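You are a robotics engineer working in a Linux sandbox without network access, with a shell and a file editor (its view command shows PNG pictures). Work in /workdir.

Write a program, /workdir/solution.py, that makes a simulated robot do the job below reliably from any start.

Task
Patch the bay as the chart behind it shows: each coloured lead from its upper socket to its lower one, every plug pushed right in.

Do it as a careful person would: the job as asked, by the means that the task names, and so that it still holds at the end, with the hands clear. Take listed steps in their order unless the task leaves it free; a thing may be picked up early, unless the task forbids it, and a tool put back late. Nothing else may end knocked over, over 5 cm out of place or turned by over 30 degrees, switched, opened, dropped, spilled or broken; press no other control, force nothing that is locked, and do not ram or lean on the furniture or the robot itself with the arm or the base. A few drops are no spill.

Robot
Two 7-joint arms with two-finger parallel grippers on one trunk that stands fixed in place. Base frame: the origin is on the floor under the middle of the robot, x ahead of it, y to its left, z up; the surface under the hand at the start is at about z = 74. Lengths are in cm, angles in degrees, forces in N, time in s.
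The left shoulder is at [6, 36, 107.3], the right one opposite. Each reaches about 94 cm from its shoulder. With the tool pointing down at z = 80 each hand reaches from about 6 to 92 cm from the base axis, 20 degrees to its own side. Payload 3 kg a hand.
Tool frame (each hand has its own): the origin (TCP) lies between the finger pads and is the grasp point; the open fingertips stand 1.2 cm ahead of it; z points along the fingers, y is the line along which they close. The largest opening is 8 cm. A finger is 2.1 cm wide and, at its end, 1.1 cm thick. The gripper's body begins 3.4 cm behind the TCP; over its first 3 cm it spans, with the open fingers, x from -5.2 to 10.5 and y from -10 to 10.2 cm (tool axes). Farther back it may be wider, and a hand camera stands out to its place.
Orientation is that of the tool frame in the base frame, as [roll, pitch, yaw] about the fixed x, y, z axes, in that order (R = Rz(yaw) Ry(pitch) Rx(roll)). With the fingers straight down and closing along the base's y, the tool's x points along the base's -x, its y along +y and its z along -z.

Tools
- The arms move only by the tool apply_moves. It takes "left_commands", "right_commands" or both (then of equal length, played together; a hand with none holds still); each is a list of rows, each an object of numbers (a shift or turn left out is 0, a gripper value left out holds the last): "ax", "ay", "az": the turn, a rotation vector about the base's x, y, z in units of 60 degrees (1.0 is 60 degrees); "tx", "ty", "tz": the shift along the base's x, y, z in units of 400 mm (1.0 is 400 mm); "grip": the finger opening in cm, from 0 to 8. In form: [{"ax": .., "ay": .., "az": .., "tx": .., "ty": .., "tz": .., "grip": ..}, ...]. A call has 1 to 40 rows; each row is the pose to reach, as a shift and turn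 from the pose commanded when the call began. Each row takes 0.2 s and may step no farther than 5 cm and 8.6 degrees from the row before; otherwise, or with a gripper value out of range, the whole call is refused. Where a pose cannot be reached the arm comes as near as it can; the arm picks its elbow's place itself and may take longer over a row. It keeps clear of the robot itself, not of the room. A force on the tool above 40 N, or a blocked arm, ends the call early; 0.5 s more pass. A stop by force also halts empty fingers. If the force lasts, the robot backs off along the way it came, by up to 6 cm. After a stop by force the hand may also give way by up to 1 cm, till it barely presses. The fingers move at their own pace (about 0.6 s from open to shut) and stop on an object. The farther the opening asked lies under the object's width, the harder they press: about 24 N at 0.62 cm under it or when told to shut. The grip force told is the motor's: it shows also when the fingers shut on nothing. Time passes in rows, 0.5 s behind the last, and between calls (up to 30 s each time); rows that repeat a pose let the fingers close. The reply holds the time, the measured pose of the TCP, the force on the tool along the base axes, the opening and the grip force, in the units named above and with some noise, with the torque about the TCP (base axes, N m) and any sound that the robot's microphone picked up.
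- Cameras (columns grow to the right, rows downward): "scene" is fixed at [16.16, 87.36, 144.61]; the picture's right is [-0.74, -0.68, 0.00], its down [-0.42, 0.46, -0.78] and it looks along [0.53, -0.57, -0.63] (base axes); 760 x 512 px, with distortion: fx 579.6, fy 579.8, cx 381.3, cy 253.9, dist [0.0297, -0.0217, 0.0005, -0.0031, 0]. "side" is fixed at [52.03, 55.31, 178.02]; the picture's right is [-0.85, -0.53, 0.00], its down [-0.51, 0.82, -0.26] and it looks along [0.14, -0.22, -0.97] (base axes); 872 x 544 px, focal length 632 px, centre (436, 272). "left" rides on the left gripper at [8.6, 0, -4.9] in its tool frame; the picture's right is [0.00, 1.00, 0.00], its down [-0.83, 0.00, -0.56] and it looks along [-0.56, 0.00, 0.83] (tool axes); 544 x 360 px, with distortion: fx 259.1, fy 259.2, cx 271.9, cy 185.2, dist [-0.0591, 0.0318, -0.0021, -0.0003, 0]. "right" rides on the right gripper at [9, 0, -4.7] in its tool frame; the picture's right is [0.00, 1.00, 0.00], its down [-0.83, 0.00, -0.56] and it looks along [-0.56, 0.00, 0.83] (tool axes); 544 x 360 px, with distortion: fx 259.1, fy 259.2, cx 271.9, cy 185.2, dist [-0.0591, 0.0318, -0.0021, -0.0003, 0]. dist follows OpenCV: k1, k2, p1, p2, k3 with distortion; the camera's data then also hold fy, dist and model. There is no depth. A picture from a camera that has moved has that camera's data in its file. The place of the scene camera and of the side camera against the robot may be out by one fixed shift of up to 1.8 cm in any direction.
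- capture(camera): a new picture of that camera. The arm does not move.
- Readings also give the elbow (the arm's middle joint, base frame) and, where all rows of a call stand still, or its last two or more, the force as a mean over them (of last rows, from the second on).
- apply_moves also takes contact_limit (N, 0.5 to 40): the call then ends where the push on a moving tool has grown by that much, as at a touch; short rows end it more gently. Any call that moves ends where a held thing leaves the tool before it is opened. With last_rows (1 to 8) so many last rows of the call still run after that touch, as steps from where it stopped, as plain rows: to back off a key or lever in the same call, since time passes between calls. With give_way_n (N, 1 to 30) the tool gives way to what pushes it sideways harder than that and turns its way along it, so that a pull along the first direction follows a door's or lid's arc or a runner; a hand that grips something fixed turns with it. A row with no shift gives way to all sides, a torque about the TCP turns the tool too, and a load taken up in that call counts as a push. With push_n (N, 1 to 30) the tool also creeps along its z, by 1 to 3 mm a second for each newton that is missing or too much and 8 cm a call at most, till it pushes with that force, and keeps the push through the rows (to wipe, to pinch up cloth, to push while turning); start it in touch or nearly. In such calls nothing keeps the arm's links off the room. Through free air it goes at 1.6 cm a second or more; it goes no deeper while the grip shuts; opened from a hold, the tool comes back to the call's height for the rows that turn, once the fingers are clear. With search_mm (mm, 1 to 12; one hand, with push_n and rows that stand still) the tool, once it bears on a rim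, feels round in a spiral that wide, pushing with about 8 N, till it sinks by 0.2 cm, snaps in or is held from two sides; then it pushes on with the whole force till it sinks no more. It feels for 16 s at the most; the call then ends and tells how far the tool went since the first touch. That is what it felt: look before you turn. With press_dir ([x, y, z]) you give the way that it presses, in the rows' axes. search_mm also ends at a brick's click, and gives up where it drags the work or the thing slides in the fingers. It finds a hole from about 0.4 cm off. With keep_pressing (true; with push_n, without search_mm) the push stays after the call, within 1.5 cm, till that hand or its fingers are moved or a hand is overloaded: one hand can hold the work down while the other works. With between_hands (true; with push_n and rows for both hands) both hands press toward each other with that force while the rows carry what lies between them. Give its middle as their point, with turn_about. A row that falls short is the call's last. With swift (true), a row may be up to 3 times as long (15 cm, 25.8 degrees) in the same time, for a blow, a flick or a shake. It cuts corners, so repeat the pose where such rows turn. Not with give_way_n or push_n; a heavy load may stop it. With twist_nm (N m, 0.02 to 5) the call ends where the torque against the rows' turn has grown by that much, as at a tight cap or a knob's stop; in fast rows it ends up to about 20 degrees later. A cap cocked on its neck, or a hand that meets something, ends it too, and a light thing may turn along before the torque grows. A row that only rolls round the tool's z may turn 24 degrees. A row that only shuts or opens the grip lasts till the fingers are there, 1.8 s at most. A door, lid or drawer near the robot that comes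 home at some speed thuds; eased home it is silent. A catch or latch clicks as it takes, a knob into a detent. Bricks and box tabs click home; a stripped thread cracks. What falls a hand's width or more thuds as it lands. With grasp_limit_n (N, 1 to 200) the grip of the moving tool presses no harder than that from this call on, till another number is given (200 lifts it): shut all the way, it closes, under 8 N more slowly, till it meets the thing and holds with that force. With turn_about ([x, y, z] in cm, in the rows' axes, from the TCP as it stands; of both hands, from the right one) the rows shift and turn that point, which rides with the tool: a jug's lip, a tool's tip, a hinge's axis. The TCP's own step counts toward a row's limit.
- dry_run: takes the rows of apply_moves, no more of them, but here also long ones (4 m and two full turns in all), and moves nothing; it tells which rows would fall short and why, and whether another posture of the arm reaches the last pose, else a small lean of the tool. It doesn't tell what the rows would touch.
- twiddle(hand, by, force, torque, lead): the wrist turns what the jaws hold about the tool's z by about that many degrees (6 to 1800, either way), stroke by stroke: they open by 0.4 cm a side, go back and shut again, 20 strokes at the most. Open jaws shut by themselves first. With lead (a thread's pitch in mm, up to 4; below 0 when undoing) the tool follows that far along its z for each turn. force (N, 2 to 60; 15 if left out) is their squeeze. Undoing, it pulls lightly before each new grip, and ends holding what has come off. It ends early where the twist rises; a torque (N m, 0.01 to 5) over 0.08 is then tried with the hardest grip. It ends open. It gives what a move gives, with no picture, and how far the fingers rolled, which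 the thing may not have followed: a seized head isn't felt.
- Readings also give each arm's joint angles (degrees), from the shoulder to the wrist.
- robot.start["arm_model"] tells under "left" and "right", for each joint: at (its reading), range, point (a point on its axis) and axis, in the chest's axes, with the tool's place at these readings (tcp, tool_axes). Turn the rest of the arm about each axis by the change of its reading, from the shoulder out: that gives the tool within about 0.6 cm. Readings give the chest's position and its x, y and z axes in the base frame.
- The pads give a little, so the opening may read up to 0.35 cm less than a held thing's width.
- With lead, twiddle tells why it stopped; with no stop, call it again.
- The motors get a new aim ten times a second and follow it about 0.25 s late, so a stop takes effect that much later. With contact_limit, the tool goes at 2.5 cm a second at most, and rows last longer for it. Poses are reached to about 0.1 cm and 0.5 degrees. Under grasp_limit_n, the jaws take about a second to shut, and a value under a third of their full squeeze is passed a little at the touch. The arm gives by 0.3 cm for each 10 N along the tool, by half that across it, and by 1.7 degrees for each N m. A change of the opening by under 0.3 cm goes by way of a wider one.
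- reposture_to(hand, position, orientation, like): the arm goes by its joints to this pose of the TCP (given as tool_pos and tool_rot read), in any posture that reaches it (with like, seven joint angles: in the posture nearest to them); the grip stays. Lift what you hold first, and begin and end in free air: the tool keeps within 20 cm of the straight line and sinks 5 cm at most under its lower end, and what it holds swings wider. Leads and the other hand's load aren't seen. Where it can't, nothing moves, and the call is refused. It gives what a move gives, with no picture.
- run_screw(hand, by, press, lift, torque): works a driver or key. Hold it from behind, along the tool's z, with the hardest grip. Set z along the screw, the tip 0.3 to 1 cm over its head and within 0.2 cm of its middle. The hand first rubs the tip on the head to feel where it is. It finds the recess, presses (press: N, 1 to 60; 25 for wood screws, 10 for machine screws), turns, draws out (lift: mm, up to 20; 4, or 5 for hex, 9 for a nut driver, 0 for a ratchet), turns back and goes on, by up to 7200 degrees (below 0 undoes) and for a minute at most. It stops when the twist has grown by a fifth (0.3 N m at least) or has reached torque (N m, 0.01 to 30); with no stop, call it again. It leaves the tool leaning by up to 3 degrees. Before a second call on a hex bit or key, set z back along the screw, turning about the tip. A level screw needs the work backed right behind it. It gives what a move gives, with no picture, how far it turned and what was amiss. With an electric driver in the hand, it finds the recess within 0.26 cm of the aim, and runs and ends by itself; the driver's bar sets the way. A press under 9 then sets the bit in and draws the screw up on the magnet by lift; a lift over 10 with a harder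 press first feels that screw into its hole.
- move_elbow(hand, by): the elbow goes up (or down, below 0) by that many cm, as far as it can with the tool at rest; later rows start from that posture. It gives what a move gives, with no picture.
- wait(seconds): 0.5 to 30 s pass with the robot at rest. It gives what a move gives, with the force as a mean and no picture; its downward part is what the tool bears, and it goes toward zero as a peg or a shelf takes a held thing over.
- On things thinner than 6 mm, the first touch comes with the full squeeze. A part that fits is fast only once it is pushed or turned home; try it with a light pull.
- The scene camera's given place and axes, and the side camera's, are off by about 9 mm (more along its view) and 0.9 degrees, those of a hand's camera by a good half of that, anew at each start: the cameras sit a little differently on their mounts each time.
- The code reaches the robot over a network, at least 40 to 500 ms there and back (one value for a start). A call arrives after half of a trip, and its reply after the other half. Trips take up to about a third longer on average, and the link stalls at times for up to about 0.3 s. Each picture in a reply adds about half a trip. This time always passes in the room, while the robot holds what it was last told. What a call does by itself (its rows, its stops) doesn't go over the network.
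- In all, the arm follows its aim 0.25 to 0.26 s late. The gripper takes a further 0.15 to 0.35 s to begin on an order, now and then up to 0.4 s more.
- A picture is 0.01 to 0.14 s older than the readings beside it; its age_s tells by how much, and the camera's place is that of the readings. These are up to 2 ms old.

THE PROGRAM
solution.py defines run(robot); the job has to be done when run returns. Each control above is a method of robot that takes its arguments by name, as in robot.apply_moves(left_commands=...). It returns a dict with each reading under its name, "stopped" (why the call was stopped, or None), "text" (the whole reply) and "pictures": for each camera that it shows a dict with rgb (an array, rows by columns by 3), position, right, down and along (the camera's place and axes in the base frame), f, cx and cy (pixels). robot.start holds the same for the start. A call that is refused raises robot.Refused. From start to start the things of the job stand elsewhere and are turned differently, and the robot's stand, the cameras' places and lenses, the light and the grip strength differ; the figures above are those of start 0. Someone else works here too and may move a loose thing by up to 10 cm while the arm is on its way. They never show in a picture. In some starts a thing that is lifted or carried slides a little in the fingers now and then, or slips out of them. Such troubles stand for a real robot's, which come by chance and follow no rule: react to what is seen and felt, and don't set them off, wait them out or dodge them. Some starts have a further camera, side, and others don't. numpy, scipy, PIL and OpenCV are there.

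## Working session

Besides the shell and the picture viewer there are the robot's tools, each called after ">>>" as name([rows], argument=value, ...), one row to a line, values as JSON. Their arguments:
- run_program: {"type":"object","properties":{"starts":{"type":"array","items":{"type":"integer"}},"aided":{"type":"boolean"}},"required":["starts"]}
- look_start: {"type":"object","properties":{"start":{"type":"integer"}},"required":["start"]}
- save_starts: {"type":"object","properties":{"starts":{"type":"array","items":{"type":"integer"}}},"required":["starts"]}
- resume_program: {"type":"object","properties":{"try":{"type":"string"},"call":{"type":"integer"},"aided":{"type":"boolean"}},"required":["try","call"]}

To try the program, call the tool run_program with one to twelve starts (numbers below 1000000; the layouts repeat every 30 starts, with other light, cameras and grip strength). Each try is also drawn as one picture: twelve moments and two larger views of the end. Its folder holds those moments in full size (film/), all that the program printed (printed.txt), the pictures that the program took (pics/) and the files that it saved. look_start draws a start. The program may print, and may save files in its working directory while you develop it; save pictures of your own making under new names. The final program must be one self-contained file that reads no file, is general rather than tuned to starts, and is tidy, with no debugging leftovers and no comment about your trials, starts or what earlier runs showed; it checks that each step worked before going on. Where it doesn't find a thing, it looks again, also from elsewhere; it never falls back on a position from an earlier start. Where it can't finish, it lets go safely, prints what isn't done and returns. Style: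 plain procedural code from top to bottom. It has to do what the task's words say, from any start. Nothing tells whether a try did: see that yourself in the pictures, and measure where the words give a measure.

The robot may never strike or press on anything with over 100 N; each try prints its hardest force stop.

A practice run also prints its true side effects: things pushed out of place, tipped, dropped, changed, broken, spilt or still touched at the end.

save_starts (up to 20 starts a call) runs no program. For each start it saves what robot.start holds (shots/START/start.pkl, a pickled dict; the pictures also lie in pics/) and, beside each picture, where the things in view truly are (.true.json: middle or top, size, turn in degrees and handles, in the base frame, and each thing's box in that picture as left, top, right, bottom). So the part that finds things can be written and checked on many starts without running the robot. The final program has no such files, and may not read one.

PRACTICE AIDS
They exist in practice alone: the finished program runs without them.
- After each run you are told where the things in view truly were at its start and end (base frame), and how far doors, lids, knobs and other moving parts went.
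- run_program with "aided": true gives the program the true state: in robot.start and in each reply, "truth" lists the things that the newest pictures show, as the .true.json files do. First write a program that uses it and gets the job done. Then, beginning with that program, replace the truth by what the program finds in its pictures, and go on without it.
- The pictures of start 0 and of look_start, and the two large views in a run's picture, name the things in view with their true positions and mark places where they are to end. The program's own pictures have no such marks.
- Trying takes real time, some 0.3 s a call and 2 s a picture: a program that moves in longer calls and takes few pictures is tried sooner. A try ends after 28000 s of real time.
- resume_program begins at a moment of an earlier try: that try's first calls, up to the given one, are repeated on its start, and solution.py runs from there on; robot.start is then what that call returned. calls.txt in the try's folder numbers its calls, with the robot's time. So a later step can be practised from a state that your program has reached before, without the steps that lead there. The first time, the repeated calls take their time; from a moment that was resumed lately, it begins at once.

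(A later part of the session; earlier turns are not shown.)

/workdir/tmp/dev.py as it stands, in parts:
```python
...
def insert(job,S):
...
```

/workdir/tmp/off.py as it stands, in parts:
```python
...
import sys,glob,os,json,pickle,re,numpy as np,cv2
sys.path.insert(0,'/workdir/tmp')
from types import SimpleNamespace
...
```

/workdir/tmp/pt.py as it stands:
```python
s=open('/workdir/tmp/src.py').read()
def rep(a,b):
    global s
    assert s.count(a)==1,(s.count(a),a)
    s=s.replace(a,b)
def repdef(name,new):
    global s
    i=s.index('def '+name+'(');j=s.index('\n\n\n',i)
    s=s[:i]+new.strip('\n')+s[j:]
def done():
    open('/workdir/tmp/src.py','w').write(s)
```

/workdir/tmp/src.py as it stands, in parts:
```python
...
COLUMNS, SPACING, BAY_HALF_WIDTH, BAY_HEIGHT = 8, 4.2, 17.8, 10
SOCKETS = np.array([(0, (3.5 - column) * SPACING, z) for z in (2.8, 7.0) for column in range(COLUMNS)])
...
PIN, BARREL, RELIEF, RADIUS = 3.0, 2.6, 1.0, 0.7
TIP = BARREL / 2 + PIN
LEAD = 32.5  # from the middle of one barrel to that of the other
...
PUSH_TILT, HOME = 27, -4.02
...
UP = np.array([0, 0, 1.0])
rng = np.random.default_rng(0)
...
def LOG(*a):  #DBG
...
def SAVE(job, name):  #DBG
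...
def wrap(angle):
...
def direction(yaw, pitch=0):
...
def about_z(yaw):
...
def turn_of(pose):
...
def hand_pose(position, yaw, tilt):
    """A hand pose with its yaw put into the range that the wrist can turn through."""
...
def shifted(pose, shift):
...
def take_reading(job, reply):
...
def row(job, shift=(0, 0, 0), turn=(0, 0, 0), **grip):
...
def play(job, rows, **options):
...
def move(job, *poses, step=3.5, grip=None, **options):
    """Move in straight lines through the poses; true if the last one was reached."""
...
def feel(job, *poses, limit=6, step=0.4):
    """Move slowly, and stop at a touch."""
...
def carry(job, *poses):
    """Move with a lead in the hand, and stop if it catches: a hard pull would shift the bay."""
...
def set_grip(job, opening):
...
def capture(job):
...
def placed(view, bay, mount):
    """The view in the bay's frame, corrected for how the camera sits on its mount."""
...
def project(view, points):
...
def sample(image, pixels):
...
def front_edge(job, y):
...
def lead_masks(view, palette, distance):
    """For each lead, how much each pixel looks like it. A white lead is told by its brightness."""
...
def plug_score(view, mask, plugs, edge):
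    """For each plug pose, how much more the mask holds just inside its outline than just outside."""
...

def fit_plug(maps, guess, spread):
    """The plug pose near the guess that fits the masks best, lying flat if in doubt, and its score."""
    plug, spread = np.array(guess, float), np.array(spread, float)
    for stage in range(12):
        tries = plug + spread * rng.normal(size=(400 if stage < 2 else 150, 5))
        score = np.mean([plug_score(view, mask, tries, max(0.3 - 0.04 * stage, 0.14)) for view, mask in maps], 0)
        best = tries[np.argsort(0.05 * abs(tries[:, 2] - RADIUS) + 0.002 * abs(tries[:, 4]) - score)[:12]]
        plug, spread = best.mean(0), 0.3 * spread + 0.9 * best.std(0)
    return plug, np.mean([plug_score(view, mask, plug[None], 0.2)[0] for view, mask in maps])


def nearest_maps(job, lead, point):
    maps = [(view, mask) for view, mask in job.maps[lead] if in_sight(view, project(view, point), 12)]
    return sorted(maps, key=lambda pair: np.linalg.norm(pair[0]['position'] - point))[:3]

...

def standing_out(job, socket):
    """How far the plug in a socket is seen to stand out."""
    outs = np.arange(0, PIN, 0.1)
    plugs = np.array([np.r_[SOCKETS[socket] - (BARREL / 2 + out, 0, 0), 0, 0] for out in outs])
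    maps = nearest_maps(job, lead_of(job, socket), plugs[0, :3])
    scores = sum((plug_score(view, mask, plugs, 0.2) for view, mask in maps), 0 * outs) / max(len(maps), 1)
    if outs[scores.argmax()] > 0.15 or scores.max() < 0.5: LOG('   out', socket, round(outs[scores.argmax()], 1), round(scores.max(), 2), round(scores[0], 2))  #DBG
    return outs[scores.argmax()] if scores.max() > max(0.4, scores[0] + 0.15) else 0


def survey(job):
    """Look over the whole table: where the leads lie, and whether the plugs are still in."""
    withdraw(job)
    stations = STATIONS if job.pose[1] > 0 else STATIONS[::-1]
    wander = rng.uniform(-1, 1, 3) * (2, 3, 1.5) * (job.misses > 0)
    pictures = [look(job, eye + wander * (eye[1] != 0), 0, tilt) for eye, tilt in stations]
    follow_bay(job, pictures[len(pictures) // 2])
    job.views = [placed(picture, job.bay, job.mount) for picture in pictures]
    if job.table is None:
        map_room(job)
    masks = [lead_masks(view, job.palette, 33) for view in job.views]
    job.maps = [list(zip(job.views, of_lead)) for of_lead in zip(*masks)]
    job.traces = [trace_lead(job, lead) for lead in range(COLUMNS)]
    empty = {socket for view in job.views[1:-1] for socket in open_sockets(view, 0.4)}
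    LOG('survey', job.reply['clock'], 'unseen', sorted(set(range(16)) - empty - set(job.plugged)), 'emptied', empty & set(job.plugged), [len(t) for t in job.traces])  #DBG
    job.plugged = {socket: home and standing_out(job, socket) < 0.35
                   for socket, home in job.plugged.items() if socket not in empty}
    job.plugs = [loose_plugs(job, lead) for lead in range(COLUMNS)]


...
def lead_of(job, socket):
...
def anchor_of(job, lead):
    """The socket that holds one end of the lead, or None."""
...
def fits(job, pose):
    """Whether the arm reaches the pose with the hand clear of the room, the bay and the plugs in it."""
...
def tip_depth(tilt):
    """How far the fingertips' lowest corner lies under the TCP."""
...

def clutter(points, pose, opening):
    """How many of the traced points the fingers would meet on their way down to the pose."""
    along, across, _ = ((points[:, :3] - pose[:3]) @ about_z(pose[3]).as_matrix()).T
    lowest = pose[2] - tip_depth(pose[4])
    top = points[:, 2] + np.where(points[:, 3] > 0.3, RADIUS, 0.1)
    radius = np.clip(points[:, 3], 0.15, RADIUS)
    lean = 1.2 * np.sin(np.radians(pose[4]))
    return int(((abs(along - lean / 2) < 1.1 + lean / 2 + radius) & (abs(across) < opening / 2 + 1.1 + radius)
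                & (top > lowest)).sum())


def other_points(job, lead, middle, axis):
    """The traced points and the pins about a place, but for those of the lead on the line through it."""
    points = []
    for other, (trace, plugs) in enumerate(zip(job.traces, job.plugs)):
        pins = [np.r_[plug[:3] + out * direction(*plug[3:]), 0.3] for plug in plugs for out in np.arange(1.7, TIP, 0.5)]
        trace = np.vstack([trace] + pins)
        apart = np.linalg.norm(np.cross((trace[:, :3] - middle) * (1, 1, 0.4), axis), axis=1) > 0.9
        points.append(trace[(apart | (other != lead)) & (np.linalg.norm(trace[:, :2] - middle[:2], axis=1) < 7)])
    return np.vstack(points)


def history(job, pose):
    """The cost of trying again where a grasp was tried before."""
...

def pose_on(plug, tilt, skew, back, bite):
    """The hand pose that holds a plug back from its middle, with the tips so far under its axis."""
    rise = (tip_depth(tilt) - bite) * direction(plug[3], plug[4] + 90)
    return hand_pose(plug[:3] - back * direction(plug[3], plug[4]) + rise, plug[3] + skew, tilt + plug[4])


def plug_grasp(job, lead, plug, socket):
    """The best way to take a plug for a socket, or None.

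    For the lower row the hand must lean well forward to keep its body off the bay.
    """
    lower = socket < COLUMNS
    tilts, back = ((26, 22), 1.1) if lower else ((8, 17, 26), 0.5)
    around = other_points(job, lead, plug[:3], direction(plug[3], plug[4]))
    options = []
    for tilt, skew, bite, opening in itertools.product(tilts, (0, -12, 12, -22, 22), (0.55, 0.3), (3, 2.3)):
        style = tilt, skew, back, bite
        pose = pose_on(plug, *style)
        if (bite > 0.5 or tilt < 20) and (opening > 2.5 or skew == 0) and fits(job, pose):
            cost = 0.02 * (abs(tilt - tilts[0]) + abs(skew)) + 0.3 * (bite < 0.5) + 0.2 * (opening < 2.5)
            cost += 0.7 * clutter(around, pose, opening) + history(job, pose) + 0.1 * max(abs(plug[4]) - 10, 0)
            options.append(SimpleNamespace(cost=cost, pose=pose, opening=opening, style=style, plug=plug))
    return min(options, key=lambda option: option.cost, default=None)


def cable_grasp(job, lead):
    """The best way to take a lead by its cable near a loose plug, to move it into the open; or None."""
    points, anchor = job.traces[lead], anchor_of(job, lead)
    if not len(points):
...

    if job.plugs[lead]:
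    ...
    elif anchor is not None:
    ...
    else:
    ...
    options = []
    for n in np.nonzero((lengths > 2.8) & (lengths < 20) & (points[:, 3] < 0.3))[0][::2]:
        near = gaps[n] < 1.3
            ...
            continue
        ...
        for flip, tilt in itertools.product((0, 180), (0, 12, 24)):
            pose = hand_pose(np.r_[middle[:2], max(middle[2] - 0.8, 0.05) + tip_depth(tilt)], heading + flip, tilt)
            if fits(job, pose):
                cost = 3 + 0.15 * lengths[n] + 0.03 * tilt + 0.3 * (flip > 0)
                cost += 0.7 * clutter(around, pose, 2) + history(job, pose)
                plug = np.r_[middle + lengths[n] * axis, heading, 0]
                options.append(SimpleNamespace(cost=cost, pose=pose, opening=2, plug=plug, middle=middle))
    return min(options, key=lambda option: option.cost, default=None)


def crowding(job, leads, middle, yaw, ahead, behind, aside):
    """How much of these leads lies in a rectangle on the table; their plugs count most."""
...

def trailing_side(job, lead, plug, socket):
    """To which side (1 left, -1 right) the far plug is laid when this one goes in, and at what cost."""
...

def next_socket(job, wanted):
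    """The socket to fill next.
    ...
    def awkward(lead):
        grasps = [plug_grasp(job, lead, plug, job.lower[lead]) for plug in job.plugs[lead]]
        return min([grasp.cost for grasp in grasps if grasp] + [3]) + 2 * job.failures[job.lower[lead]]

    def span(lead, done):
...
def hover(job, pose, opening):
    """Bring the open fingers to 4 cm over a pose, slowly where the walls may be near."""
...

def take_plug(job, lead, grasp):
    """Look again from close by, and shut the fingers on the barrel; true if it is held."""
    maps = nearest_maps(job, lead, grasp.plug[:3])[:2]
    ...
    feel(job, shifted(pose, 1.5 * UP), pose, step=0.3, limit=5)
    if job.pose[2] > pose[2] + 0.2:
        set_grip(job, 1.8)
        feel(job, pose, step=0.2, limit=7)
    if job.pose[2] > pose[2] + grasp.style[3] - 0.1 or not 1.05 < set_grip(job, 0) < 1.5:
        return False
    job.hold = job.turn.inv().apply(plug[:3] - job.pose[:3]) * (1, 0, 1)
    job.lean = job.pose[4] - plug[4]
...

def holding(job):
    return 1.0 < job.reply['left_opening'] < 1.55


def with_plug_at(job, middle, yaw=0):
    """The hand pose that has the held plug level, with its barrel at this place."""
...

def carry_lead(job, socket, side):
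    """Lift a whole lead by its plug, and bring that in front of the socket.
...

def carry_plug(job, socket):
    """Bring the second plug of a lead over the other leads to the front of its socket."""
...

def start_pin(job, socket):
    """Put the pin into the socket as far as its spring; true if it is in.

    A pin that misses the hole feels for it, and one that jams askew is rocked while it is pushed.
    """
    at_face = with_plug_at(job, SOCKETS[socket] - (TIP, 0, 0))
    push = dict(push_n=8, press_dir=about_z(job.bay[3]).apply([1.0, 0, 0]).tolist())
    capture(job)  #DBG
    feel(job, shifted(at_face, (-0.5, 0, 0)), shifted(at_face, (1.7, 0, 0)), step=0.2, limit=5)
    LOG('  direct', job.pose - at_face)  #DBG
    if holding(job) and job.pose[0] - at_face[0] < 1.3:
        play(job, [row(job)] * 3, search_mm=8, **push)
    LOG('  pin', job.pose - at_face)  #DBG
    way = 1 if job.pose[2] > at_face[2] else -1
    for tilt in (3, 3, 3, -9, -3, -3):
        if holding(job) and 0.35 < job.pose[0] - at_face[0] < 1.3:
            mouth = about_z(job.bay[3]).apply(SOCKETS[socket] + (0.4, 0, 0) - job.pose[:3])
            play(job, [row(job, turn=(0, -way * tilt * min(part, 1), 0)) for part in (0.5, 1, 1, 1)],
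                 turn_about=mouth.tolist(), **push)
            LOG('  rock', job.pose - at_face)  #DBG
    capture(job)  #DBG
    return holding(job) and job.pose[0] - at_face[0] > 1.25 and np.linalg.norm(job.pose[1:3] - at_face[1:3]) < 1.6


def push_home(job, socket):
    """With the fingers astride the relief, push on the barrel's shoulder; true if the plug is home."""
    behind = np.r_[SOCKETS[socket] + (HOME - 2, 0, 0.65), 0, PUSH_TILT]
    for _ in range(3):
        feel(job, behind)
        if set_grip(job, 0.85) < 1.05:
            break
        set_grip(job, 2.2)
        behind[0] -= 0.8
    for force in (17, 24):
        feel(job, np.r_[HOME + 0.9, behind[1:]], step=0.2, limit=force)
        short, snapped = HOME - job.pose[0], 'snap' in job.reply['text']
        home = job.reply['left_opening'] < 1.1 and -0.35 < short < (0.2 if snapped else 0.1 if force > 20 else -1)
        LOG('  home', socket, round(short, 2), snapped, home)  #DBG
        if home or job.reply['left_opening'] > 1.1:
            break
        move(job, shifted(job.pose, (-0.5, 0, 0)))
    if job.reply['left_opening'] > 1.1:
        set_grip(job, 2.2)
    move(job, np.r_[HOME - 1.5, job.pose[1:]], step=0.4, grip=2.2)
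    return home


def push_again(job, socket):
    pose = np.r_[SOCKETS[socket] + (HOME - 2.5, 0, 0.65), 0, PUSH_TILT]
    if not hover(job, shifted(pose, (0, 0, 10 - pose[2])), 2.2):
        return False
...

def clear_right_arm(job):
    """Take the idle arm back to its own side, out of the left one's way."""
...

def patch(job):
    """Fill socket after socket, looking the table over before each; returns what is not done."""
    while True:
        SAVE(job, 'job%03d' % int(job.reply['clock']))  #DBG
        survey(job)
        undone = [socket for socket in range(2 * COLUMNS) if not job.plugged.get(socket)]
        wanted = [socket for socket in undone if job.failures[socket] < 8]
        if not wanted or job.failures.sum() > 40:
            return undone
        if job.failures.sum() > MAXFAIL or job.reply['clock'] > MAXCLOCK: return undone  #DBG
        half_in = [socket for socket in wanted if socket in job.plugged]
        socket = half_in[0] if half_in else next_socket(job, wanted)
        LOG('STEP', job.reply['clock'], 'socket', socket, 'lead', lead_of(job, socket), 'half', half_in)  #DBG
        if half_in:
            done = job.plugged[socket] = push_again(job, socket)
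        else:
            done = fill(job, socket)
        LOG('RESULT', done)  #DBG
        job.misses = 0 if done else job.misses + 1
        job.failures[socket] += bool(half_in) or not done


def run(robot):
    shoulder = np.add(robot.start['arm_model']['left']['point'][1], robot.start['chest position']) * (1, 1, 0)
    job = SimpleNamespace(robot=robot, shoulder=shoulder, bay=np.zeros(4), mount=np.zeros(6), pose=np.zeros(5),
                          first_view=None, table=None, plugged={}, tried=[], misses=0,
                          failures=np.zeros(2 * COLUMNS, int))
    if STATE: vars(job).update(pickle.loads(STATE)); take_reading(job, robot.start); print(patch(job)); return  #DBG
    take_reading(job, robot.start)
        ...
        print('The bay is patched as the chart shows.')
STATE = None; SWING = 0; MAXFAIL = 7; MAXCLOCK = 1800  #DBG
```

```bash
cd /workdir; cp tmp/src.py tmp/src_v3.py; cat > tmp/p1.py <<'P'
import sys; sys.path.insert(0,'/workdir/tmp')
from pt import *
import pt
repdef('fit_plug','''
def fit_plug(maps, guess, spread):
    """The plug pose near the guess that fits the masks best, resting on the table if in doubt, and its score."""
    plug, spread = np.array(guess, float), np.array(spread, float)
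    for stage in range(12):
        tries = plug + spread * rng.normal(size=(400 if stage < 2 else 150, 5))
        slope = np.sin(np.radians(tries[:, 4]))
        resting = np.maximum(RADIUS + BARREL / 2 * abs(slope), 0.2 - TIP * slope)
        tries[:, 2] = np.maximum(tries[:, 2], resting - 0.05)
        score = np.mean([plug_score(view, mask, tries, max(0.3 - 0.04 * stage, 0.14)) for view, mask in maps], 0)
        best = tries[np.argsort(0.05 * abs(tries[:, 2] - resting) + 0.002 * abs(tries[:, 4]) - score)[:12]]
        plug, spread = best.mean(0), 0.3 * spread + 0.9 * best.std(0)
    return plug, np.mean([plug_score(view, mask, plug[None], 0.2)[0] for view, mask in maps])
''')
repdef('standing_out','''
def plug_in(job, socket):
    """The pose of the plug in a socket; it counts as right in unless it is clearly seen to stand out."""
    plugs = np.array([np.r_[SOCKETS[socket] - (BARREL / 2 + out) * direction(0, droop), 0, droop]
                      for out in np.arange(0, PIN - 0.4, 0.1) for droop in np.arange(0, 1 + 6 * out, 4)])
    maps = nearest_maps(job, lead_of(job, socket), plugs[0, :3])
    scores = sum((plug_score(view, mask, plugs, 0.2) for view, mask in maps), 0 * plugs[:, 0]) / max(len(maps), 1)
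    if plugs[scores.argmax(), 0] < -1.5 or scores.max() < 0.5: LOG('   out', socket, plugs[scores.argmax()], round(scores.max(), 2), round(scores[0], 2))  #DBG
    return plugs[scores.argmax() if scores.max() > max(0.4, scores[0] + 0.15) else 0]
''')
rep('''    job.plugged = {socket: home and standing_out(job, socket) < 0.35
                   for socket, home in job.plugged.items() if socket not in empty}
''','''    out = {socket: -plug_in(job, socket)[0] - BARREL / 2 for socket in job.plugged}
    job.plugged = {socket: home and out[socket] < 0.35 for socket, home in job.plugged.items()
                   if socket not in empty or (out[socket] > 1 and job.misses < 3)}
''')
repdef('clutter','''
def clutter(points, pose, opening):
    """The cost of what the fingers would meet on their way down to the pose; a cable on the table matters least."""
    along, across, _ = ((points[:, :3] - pose[:3]) @ about_z(pose[3]).as_matrix()).T
    radius = np.clip(points[:, 3], 0.15, RADIUS)
    top = points[:, 2] + np.where(radius > 0.3, RADIUS, 0.1)
    lean = 1.2 * np.sin(np.radians(pose[4]))
    met = ((abs(along - lean / 2) < 1.1 + lean / 2 + radius) & (abs(across) < opening / 2 + 1.1 + radius)
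           & (top > pose[2] - tip_depth(pose[4])))
    return (met * np.select([radius == 0.3, top > 0.65], [2, 0.7], 0.25)).sum()
''')
rep("trace[:, :2] - middle[:2], axis=1) < 7)])","trace[:, :2] - middle[:2], axis=1) < 8)])")
repdef('pose_on','''
def pose_on(plug, tilt, skew, back, bite):
    """The hand pose that holds a plug back from its middle, with the tips so far under its axis."""
    rise = (tip_depth(tilt) - bite) * direction(plug[3], plug[4] + 90)
    x, y, z = plug[:3] - back * direction(plug[3], plug[4]) + rise
    tilt += plug[4] * np.cos(np.radians(skew))
    return hand_pose((x, y, max(z, tip_depth(tilt) + 0.08)), plug[3] + skew, tilt)


def cheapest(options):
    return min(filter(None, options), key=lambda option: option.cost, default=None)


def best_grasp(job, lead, plug, choices):
    """The best of the choices (cost, style, opening) of holding a plug that there is room for, or None."""
    around = other_points(job, lead, plug[:3], direction(plug[3], plug[4]))
    options = []
    for cost, style, opening in choices:
        pose = pose_on(plug, *style)
        if fits(job, pose):
            cost += clutter(around, pose, opening) + history(job, pose)
            options.append(SimpleNamespace(cost=cost, pose=pose, opening=opening, style=style, plug=plug))
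    return cheapest(options)
''')
repdef('plug_grasp','''
def plug_grasp(job, lead, plug, socket):
    """The best way to take a plug for a socket, or None.

    For the lower row the hand must lean well forward to keep its body off the bay.
    """
    tilts, backs = ((26, 22), (1.1,)) if socket < COLUMNS else ((8, 17, 26), (0.5, -0.5, 1.0))
    choices = []
    for tilt, skew, back, bite, opening in itertools.product(tilts, (0, -12, 12, -22, 22), backs, (0.55, 0.3), (3, 2.3)):
        if (bite > 0.5 or tilt < 20) and (opening > 2.5 or skew == 0):
            cost = 0.02 * (abs(tilt - tilts[0]) + abs(skew)) + 0.3 * (bite < 0.5) + 0.3 * (back != backs[0])
            cost += 0.2 * (opening < 2.5) + 0.1 * max(abs(plug[4]) - 10, 0)
            choices.append((cost, (tilt, skew, back, bite), opening))
    return best_grasp(job, lead, plug, choices)


def shifting_grasp(job, lead, plug):
    """The best way to take a plug by its barrel or its pin only to move it into the open, or None."""
    choices = [(3 + 0.02 * tilt + 0.005 * skew, (tilt, skew, back, 0.55), opening)
               for tilt in (0, 13, 26) for skew in (0, 180) for back, opening in ((0, 2.4), (-2.9, 1.3), (-3.8, 1.3))]
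    return best_grasp(job, lead, plug, choices)
''')
rep("(lengths > 2.8) & (lengths < 20)","(lengths > 2.8) & (lengths < (20 if anchor is None else 15))")
rep('''                cost = 3 + 0.15 * lengths[n] + 0.03 * tilt + 0.3 * (flip > 0)
                cost += 0.7 * clutter(around, pose, 2) + history(job, pose)
                plug = np.r_[middle + lengths[n] * axis, heading, 0]
                options.append(SimpleNamespace(cost=cost, pose=pose, opening=2, plug=plug, middle=middle))
    return min(options, key=lambda option: option.cost, default=None)
''','''                cost = 3.3 + 0.15 * lengths[n] + 0.4 * max(lengths[n] - 9, 0) + 0.03 * tilt + 0.005 * flip
                cost += 2 * clutter(around, pose, 1.8) + history(job, pose)
                plug = np.r_[middle + lengths[n] * axis, heading, 0]
                options.append(SimpleNamespace(cost=cost, pose=pose, opening=1.8, style=None, plug=plug, middle=middle))
    return cheapest(options)
''')
rep("max(middle[2] - 0.8, 0.05) + tip_depth(tilt)","max(middle[2] - 0.8, 0.06) + tip_depth(tilt)")
repdef('parking','''
def parking(job, lead, grasp, spots):
    """The hand pose that lays the grasped plug on the freest of the spots (cost, x, y, yaw), or None."""
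    plug, pose = grasp.plug, grasp.pose
    tilt = pose[4] - plug[4] * np.cos(np.radians(pose[3] - plug[3]))
    others = [other for other in range(COLUMNS) if other != lead]
    options = []
    for cost, x, y, yaw in spots:
        spot, turn = np.array([x, y, RADIUS, yaw, 0]), wrap(yaw - plug[3])
        position = spot[:3] + about_z(turn).apply(pose[:3] - plug[:3])
        goal = hand_pose(np.r_[position[:2], tip_depth(tilt) + 0.3], pose[3] + turn, tilt)
        later = pose_on(spot, 26, 0, 1, 0.5)
        cost += crowding(job, others, spot[:3], yaw, 4, 4, 4) + 0.5 * crowding(job, others, spot[:3], yaw, 7, 8, 5.5)
        cost += history(job, later) + 0.005 * abs(goal[3] - pose[3]) + 2 * (abs(goal[3] - pose[3] - turn) > 1)
        options.append((cost, goal, later))
    for _, goal, later in sorted(options, key=lambda option: option[0]):
        if fits(job, goal) and all(fits(job, shifted(later, (dx, dy, 0))) for dx in (0, 2) for dy in (-2.5, 2.5)):
            return goal
    return None


def curling_side(job, lead, plug):
    """To which side of a plug (1 left, -1 right) the rest of its lead lies; the cable keeps that bend."""
    return 1 if (job.traces[lead][:, :3] - plug[:3]).sum(0) @ direction(plug[3] + 90) > 0 else -1
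''')
repdef('trailing_side','''
def trailing_cost(job, lead, place, side):
    """The cost of laying a lead's far plug to one side of this place: it should bury and adjoin no other."""
    waiting = [other for other in range(COLUMNS) if other != lead and job.plugs[other]]
    landing = np.array([-19, place[1] + 14.5 * side, 0])
    gaps = [np.linalg.norm((plug[:3] - landing) * (1.3, 1, 0)) for other in waiting for plug in job.plugs[other]]
    crossed = crowding(job, waiting, landing - (0, 2.5 * side, 0), 90 * side, 8, 8, 4)
    return min(0.3 * crossed, 1) + sum(np.clip(0.7 * (7.5 - gap), 0, 2.5) for gap in gaps)
''')
rep('''        grasps = [plug_grasp(job, lead, plug, job.lower[lead]) for plug in job.plugs[lead]]
        return min([grasp.cost for grasp in grasps if grasp] + [3]) + 2 * job.failures[job.lower[lead]]
''','''        grasp = cheapest(plug_grasp(job, lead, plug, job.lower[lead]) for plug in job.plugs[lead])
        return min(grasp.cost if grasp else 3, 3) + 2 * job.failures[job.lower[lead]]
''')

# ---- handling
rep('''    """Look again from close by, and shut the fingers on the barrel; true if it is held."""''',
    '''    """Look again from close by, and shut the fingers on the plug; true if it is held."""''')
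rep('''    if job.pose[2] > pose[2] + 0.2:
        set_grip(job, 1.8)
        feel(job, pose, step=0.2, limit=7)
    if job.pose[2] > pose[2] + grasp.style[3] - 0.1 or not 1.05 < set_grip(job, 0) < 1.5:
        return False
''','''    by_pin = grasp.style[2] < -BARREL
    if job.pose[2] > pose[2] + 0.2:
        set_grip(job, 0.9 if by_pin else 1.8)
        feel(job, pose, step=0.2, limit=7)
    least, most = (0.1, 0.8) if by_pin else (1.05, 1.5)
    if job.pose[2] > pose[2] + grasp.style[3] - 0.1 or not shut_on(job, least, most):
        return False
''')
rep('''def take_plug(job, lead, grasp):''','''def shut_on(job, least, most):
    """Shut the fingers; true if what they hold has a width between these."""
    job.width = set_grip(job, 0)
    return least < job.width < most


def holding(job):
    return abs(job.reply['left_opening'] - job.width) < 0.2 * job.width + 0.06


def take_plug(job, lead, grasp):''')
repdef('holding_old','') if False else None
rep('''def holding(job):
    return 1.0 < job.reply['left_opening'] < 1.55


''','''def take_cable(job, lead, grasp):
    """Look again from close by, and shut the fingers on the cable; true if it is held."""
    if not hover(job, grasp.pose, grasp.opening):
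        return False
    view = placed(capture(job), job.bay, job.mount)
    shifts = np.linspace(-0.8, 0.8, 17)[:, None] * direction(grasp.plug[3] + 90)
    line = grasp.middle + np.linspace(-0.8, 0.8, 9)[:, None] * direction(grasp.plug[3])
    mask = cv2.GaussianBlur(lead_masks(view, job.palette, 12)[lead], (0, 0), 2)
    seen = sample(mask, project(view, shifts[:, None] + line)).mean(1)
    LOG('  close cable', round(float(seen.max()), 2), shifts[seen.argmax()])  #DBG
    if seen.max() < 0.5:
        return False
    pose = shifted(grasp.pose, shifts[seen.argmax()])
    if feel(job, shifted(pose, 2 * UP), shifted(pose, 0.5 * UP), step=0.25, limit=3):
        feel(job, pose, step=0.1, limit=2)
    return job.pose[2] < pose[2] + 0.5 and shut_on(job, 0.12, 0.9)


''')
repdef('with_plug_at','''
def with_plug_at(job, middle):
    """The hand pose that has the held plug level and square to the bay, with its barrel at this place."""
    pose = hand_pose(middle, 0, job.lean)
    return shifted(pose, -turn_of(pose).apply(job.hold))
''')
repdef('carry_lead','''
def carry_lead(job, lead, grasp, goal):
    """Lift a whole lead, and bring the hand to the goal.

    The far plug is set down first, well back from the bay and to the side that the cable curls to.
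    The hand then sinks along a curve that keeps the cable slack.
    """
    start, y = job.pose, goal[1] + 17 * curling_side(job, lead, grasp.plug)
    hanging = LEAD + 1.5 - (grasp.plug[:3] - grasp.pose[:3]) @ direction(grasp.plug[3])
    top = np.r_[front_edge(job, y) + 9.4, y, hanging, goal[3:]]
    over = np.clip(job.traces[lead][:, 1].mean(), -30, 30)
    risen = np.r_[np.clip(start[0], top[0], top[0] + 4), over, hanging + 4, start[3:]]
    curve = [np.r_[top[:2] + (goal[:2] - top[:2]) * np.sin(a),
                   goal[2] + (top[2] - goal[2]) * np.cos(a) * (1 - 0.5 * np.sin(2 * a)), goal[3:]]
             for a in np.radians([0, 11, 22, 34, 45, 56])]
    if not (carry(job, shifted(start, 8 * UP), risen) and move(job, shifted(top, 4 * UP), step=1.2)):
        return False
    take_reading(job, job.robot.wait(seconds=3))
    return holding(job) and move(job, *curve, shifted(goal, 7 * UP), step=1.2) and feel(job, goal, step=0.5)
''')
repdef('carry_plug','''
def carry_plug(job, goal):
    """Bring the second plug of a lead over the other leads, and the hand to the goal."""
    over = shifted(goal, (-2.5, 0, 3.5))
    for lift in (4, 7, 10):
        risen = shifted(job.pose, lift * UP)
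        if all(fits(job, pose) for pose in np.linspace(risen, over, 8)):
            break
    return carry(job, risen, over) and feel(job, shifted(goal, 2 * UP), goal, step=0.5)
''')
repdef('start_pin','''
def start_pin(job, socket):
    """Put the pin into the socket as far as its spring; true if it is in.

    A pin that misses the hole feels for it, and one that jams askew is rocked while it is pushed.
    """
    at_face = with_plug_at(job, SOCKETS[socket] - (TIP, 0, 0))
    push = dict(push_n=8, press_dir=about_z(job.bay[3]).apply([1.0, 0, 0]).tolist())
    capture(job)  #DBG
    feel(job, shifted(at_face, (-0.4, 0, 0)), step=0.2, limit=5)
    feel(job, shifted(at_face, (-0.2, 0, 0)), shifted(at_face, (1.7, 0, 0)), step=0.2, limit=5)
    LOG('  direct', job.pose - at_face)  #DBG
    if holding(job) and job.pose[0] - at_face[0] < 1.55:
        play(job, [row(job)] * 5, **push)
        LOG('  pushed', job.pose - at_face)  #DBG
    if holding(job) and job.pose[0] - at_face[0] < 0.7:
        play(job, [row(job)] * 3, search_mm=8, **push)
    LOG('  pin', job.pose - at_face)  #DBG
    way = 1 if job.pose[2] > at_face[2] else -1
    for tilt in (3, 3, 3, -9, -3, -3):
        if holding(job) and 0.35 < job.pose[0] - at_face[0] < 1.45:
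            mouth = about_z(job.bay[3]).apply(SOCKETS[socket] + (0.4, 0, 0) - job.pose[:3])
            play(job, [row(job, turn=(0, -way * tilt * min(part, 1), 0)) for part in (0.5, 1, 1, 1)],
                 turn_about=mouth.tolist(), **push)
            LOG('  rock', job.pose - at_face)  #DBG
    capture(job)  #DBG
    return holding(job) and job.pose[0] - at_face[0] > 1.25 and np.linalg.norm(job.pose[1:3] - at_face[1:3]) < 1.6
''')
repdef('push_home','''
def push_home(job, socket):
    """With the fingers astride the relief, push on the barrel's shoulder; true if the plug is home."""
    behind = np.r_[SOCKETS[socket] + (HOME - 2, 0, 0.58), 0, PUSH_TILT]
    feel(job, shifted(behind, (0.2, 0, 0)))
    for _ in range(3):
        feel(job, behind)
        if set_grip(job, 0.85) < 1.05:
            break
        set_grip(job, 2.2)
        behind[0] -= 0.8
    snapped = False
    for force in (17, 24):
        feel(job, np.r_[HOME + 0.5, behind[1:]], step=0.2, limit=force)
        short, snapped = HOME - job.pose[0], snapped or 'snap' in job.reply['text']
        astride = job.reply['left_opening'] < 1.1 and job.pose[2] < behind[2] + 0.25
        home = short < 0.2 if snapped else astride and -0.3 < short < 0.12
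        LOG('  home', socket, round(short, 2), snapped, home)  #DBG
        if home or not astride:
            break
        move(job, shifted(job.pose, (-0.5, 0, 0)))
    if job.reply['left_opening'] > 1.1:
        set_grip(job, 2.2)
    move(job, np.r_[HOME - 1.5, job.pose[1:]], step=0.4, grip=2.2)
    return home
''')
i=pt.s.index('def push_again('); j=pt.s.index('def clear_right_arm(')
pt.s=pt.s[:i]+'''def let_go(job):
    """Lower what the hand holds to the table, clear of the bay, and open the fingers."""
    if holding(job):
        if job.pose[0] > -7:
            move(job, np.r_[-7, job.pose[1:]], step=0.7)
        feel(job, np.r_[job.pose[:2], tip_depth(job.pose[4]) + 0.3, job.pose[3:]], limit=4)
    set_grip(job, 3)


def park(job, lead, grasp):
    """Lay the held lead down with its plug in the open, and let go."""
    start, plug, anchor = job.pose, grasp.plug, anchor_of(job, lead)
    whole = anchor is None and abs(wrap(grasp.pose[3] - plug[3])) < 90
    if whole:
        side = curling_side(job, lead, plug)
        spots = [(0.02 * abs(y - plug[1]) + 0.5 * trailing_cost(job, lead, (x, y), side), x, y, 0)
                 for x in (-7, -9) for y in range(-36, 37, 2) if abs(y + 17 * side) < 40]
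    else:
        spots = []
        for back, aside, yaw, side in itertools.product((4, 6, 8, 10), range(6, 21, 2), (80, 100, 120), (-1, 1)):
            y = side * aside + (plug[1] - 13 * side if anchor is None else SOCKETS[anchor, 1])
            x = front_edge(job, y) + back
            cost = 0.06 * abs(aside - 14) + 0.1 * abs(back - 6) + 0.01 * abs(yaw - 100)
            if abs(wrap(side * yaw - plug[3])) < 125 and np.hypot(x + 3, aside) < LEAD - 7:
                spots.append((cost, x, y, side * yaw))
    goal = parking(job, lead, grasp, spots)
    LOG('  park', plug, goal, whole)  #DBG
    if goal is not None:
        ahead = shifted(goal, 3 * UP + 1.5 * direction(goal[3] + plug[3] - grasp.pose[3]))
        if whole:
            arrived = carry_lead(job, lead, grasp, ahead)
        else:
            drawn = shifted(start, 3 * UP - 3 * direction(start[3] + plug[3] - grasp.pose[3]) * (grasp.style is None))
            height = max(drawn[2], 7)
            arrived = carry(job, shifted(start, UP), drawn, np.r_[drawn[:2], height, start[3:]],
                            np.r_[ahead[:2], height, goal[3:]], ahead)
        if arrived:
            feel(job, goal, limit=4)
    let_go(job)


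def plug_up(job, lead, grasp, socket):
    """Put the held plug into the socket before it and push it home, or else lay it down; true if it is home."""
    if holding(job) and start_pin(job, socket):
        set_grip(job, 2.2)
        job.plugged[socket] = push_home(job, socket)
        return job.plugged[socket]
    if holding(job):
        move(job, np.r_[min(job.pose[0], -7.5), job.pose[1:]], step=0.7)
        park(job, lead, grasp)
    return False


def push_again(job, socket):
    """Push a plug that stands out; one that only hangs in the socket's mouth is taken and set in anew."""
    lead, plug = lead_of(job, socket), plug_in(job, socket)
    if plug[0] < -BARREL / 2 - 1.45:
        style = 26, 0, 1.1, 0.55
        grasp = SimpleNamespace(pose=pose_on(plug, *style), opening=2.6, style=style, plug=plug)
        if not take_plug(job, lead, grasp):
            return False
        del job.plugged[socket]
        return plug_up(job, lead, grasp, socket)
    pose = np.r_[SOCKETS[socket] + (HOME - 2.5, 0, 0.58), 0, PUSH_TILT]
    if hover(job, shifted(pose, (0, 0, 10 - pose[2])), 2.2):
        feel(job, pose)
        job.plugged[socket] = job.pose[2] < pose[2] + 1 and push_home(job, socket)
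    return job.plugged[socket]


def fill(job, socket):
    """Make one attempt at putting the right plug into a socket; true if it is home.

    A plug that cannot be taken well where it lies is only moved into the open.
    """
    lead = lead_of(job, socket)
    first = anchor_of(job, lead) is None
    grasps = list(filter(None, (plug_grasp(job, lead, plug, socket) for plug in job.plugs[lead])))
    shift = None
    if not grasps or cheapest(grasps).cost > 3:
        shift = cheapest([shifting_grasp(job, lead, plug) for plug in job.plugs[lead]] + [cable_grasp(job, lead)])
        LOG('  shift', shift)  #DBG
    for grasp in grasps: LOG('  option', vars(grasp))  #DBG
    if shift and shift is cheapest(grasps + [shift]):
        if shift.cost < 10 + 3 * job.failures[socket]:
            job.tried.append(shift.pose)
            if (take_plug if shift.style else take_cable)(job, lead, shift):
                park(job, lead, shift)
        return False
    for grasp in grasps if first else []:
        side = curling_side(job, lead, grasp.plug)
        grasp.cost += trailing_cost(job, lead, SOCKETS[socket], side) + 0.3 * (side * (socket - lead) < 0)
        grasp.cost += grasp.cost > 6
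        LOG('  side', side, grasp.cost)  #DBG
    grasp = cheapest(grasps)
    if grasp is None:
        return False
    if not take_plug(job, lead, grasp):
        job.tried.append(grasp.pose)
        return False
    ready = with_plug_at(job, SOCKETS[socket] - (TIP + 1.3, 0, 0))
    if carry_lead(job, lead, grasp, ready) if first else carry_plug(job, ready):
        return plug_up(job, lead, grasp, socket)
    if holding(job):
        job.tried.append(grasp.pose)
        park(job, lead, grasp)
    return False


'''.replace("        grasp.cost += grasp.cost > 6\n","")+pt.s[j:]
repdef('patch','''
def patch(job):
    """Fill socket after socket, looking the table over before each; returns what is not done."""
    socket = None
    while True:
        SAVE(job, 'job%03d' % int(job.reply['clock']))  #DBG
        survey(job)
        undone = [other for other in range(2 * COLUMNS) if not job.plugged.get(other)]
        wanted = [other for other in undone if job.failures[other] < 12]
        if not wanted or job.failures.sum() > 45:
            return undone
        if job.failures.sum() > MAXFAIL or job.reply['clock'] > MAXCLOCK: return undone  #DBG
        half_in = [other for other in wanted if other in job.plugged]
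        if half_in or job.misses % 3 == 0 or socket not in wanted:
            socket = half_in[0] if half_in else next_socket(job, wanted)
        LOG('STEP', job.reply['clock'], 'socket', socket, 'lead', lead_of(job, socket), 'half', half_in)  #DBG
        try:
            done = push_again(job, socket) if half_in else fill(job, socket)
        except job.robot.Refused:
            LOG('REFUSED')  #DBG
            let_go(job)
            done = False
        if job.reply['left_opening'] < 2:
            set_grip(job, max(job.reply['left_opening'] + 0.8, 2))
        LOG('RESULT', done)  #DBG
        job.misses = 0 if done else job.misses + 1
        job.failures[socket] += bool(half_in) or not done
''')
rep("tried=[], misses=0,","tried=[], misses=0, width=2 * RADIUS,")
rep("STATE = None; SWING = 0; MAXFAIL = 7; MAXCLOCK = 1800","STATE = None; MAXFAIL = 12; MAXCLOCK = 2400")
done()
P
python3 tmp/p1.py && python3 -m pyflakes tmp/src.py; grep -n "standing_out\|trailing_side\|put_down\|move_by_cable" tmp/*.py | grep -v src_v | head; cat tmp/off.py
```

```text
tmp/p1.py:18:repdef('standing_out','''
tmp/p1.py:28:rep('''    job.plugged = {socket: home and standing_out(job, socket) < 0.35
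tmp/p1.py:130:repdef('trailing_side','''
# offline helpers: rebuild a survey from a run's pictures
import sys,glob,os,json,pickle,re,numpy as np,cv2
sys.path.insert(0,'/workdir/tmp')
from types import SimpleNamespace
from data import load,sheet
import src
from src import *
src.LOG=lambda *a:None
def surveys(run):
    d=f'/workdir/runs/{run}'
    calls={int(l.split()[0]):(float(l.split()[1]),l.split()[3]) for l in open(d+'/calls.txt')}
    pics=sorted(glob.glob(d+'/pics/*_left.png'),key=lambda f:int(os.path.basename(f).split('_')[0]))[1:]
    caps=[t for n,(t,k) in sorted(calls.items()) if k=='capture'][-len(pics):]
    T=[float(l.split()[1]) for l in open(d+'/log.txt') if l.startswith('survey')]
    J=sorted(glob.glob(d+'/job*.pkl'),key=lambda f:int(re.findall(r'job(\d+)',f)[0]))
    out=[]
    for t,j in zip(T,J):
        k=max(i for i,c in enumerate(caps) if c<=t+0.6)
        fs=pics[k-4:k+1]
        fs.sort(key=lambda f:-json.load(open(f[:-3]+'json'))['position'][1])
        out.append((t,j,fs))
    return out
def state(run,t):
    t,j,fs=min(surveys(run),key=lambda s:abs(s[0]-t))
    job=SimpleNamespace(**pickle.load(open(j,'rb')))
    job.pictures=[load(f) for f in fs]
    job.views=[placed(p,job.bay,job.mount) for p in job.pictures]
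    return job
COL=np.array([(255,0,0),(255,140,0),(255,255,0),(0,200,0),(40,90,255),(150,0,220),(255,255,255),(255,150,200)])
def topmap(job,s=7):
    im=np.full((42*s,110*s,3),40,np.uint8)
    def px(p): return (int((p[1]+55)*s),int((p[0]+34)*s))
    g=np.stack(np.meshgrid(np.arange(42*s)/s-34,np.arange(110*s)/s-55,indexing='ij'),-1)
    g=np.dstack([g,0*g[...,0]])
    im[on_map(job,job.table,g)]=75; im[on_map(job,job.blocked,g)]//=2
    for l,t in enumerate(job.traces):
        for p in t: cv2.circle(im,px(p),1 if p[3]<0.3 else 2,COL[l].tolist(),-1)
    for l,ps in enumerate(getattr(job,'plugs',[])):
        for p in ps: cv2.arrowedLine(im,px(p),px(p[:3]+4.3*direction(p[3])),(0,255,255),1)
    return im
python3.13: No module named pyflakes
```

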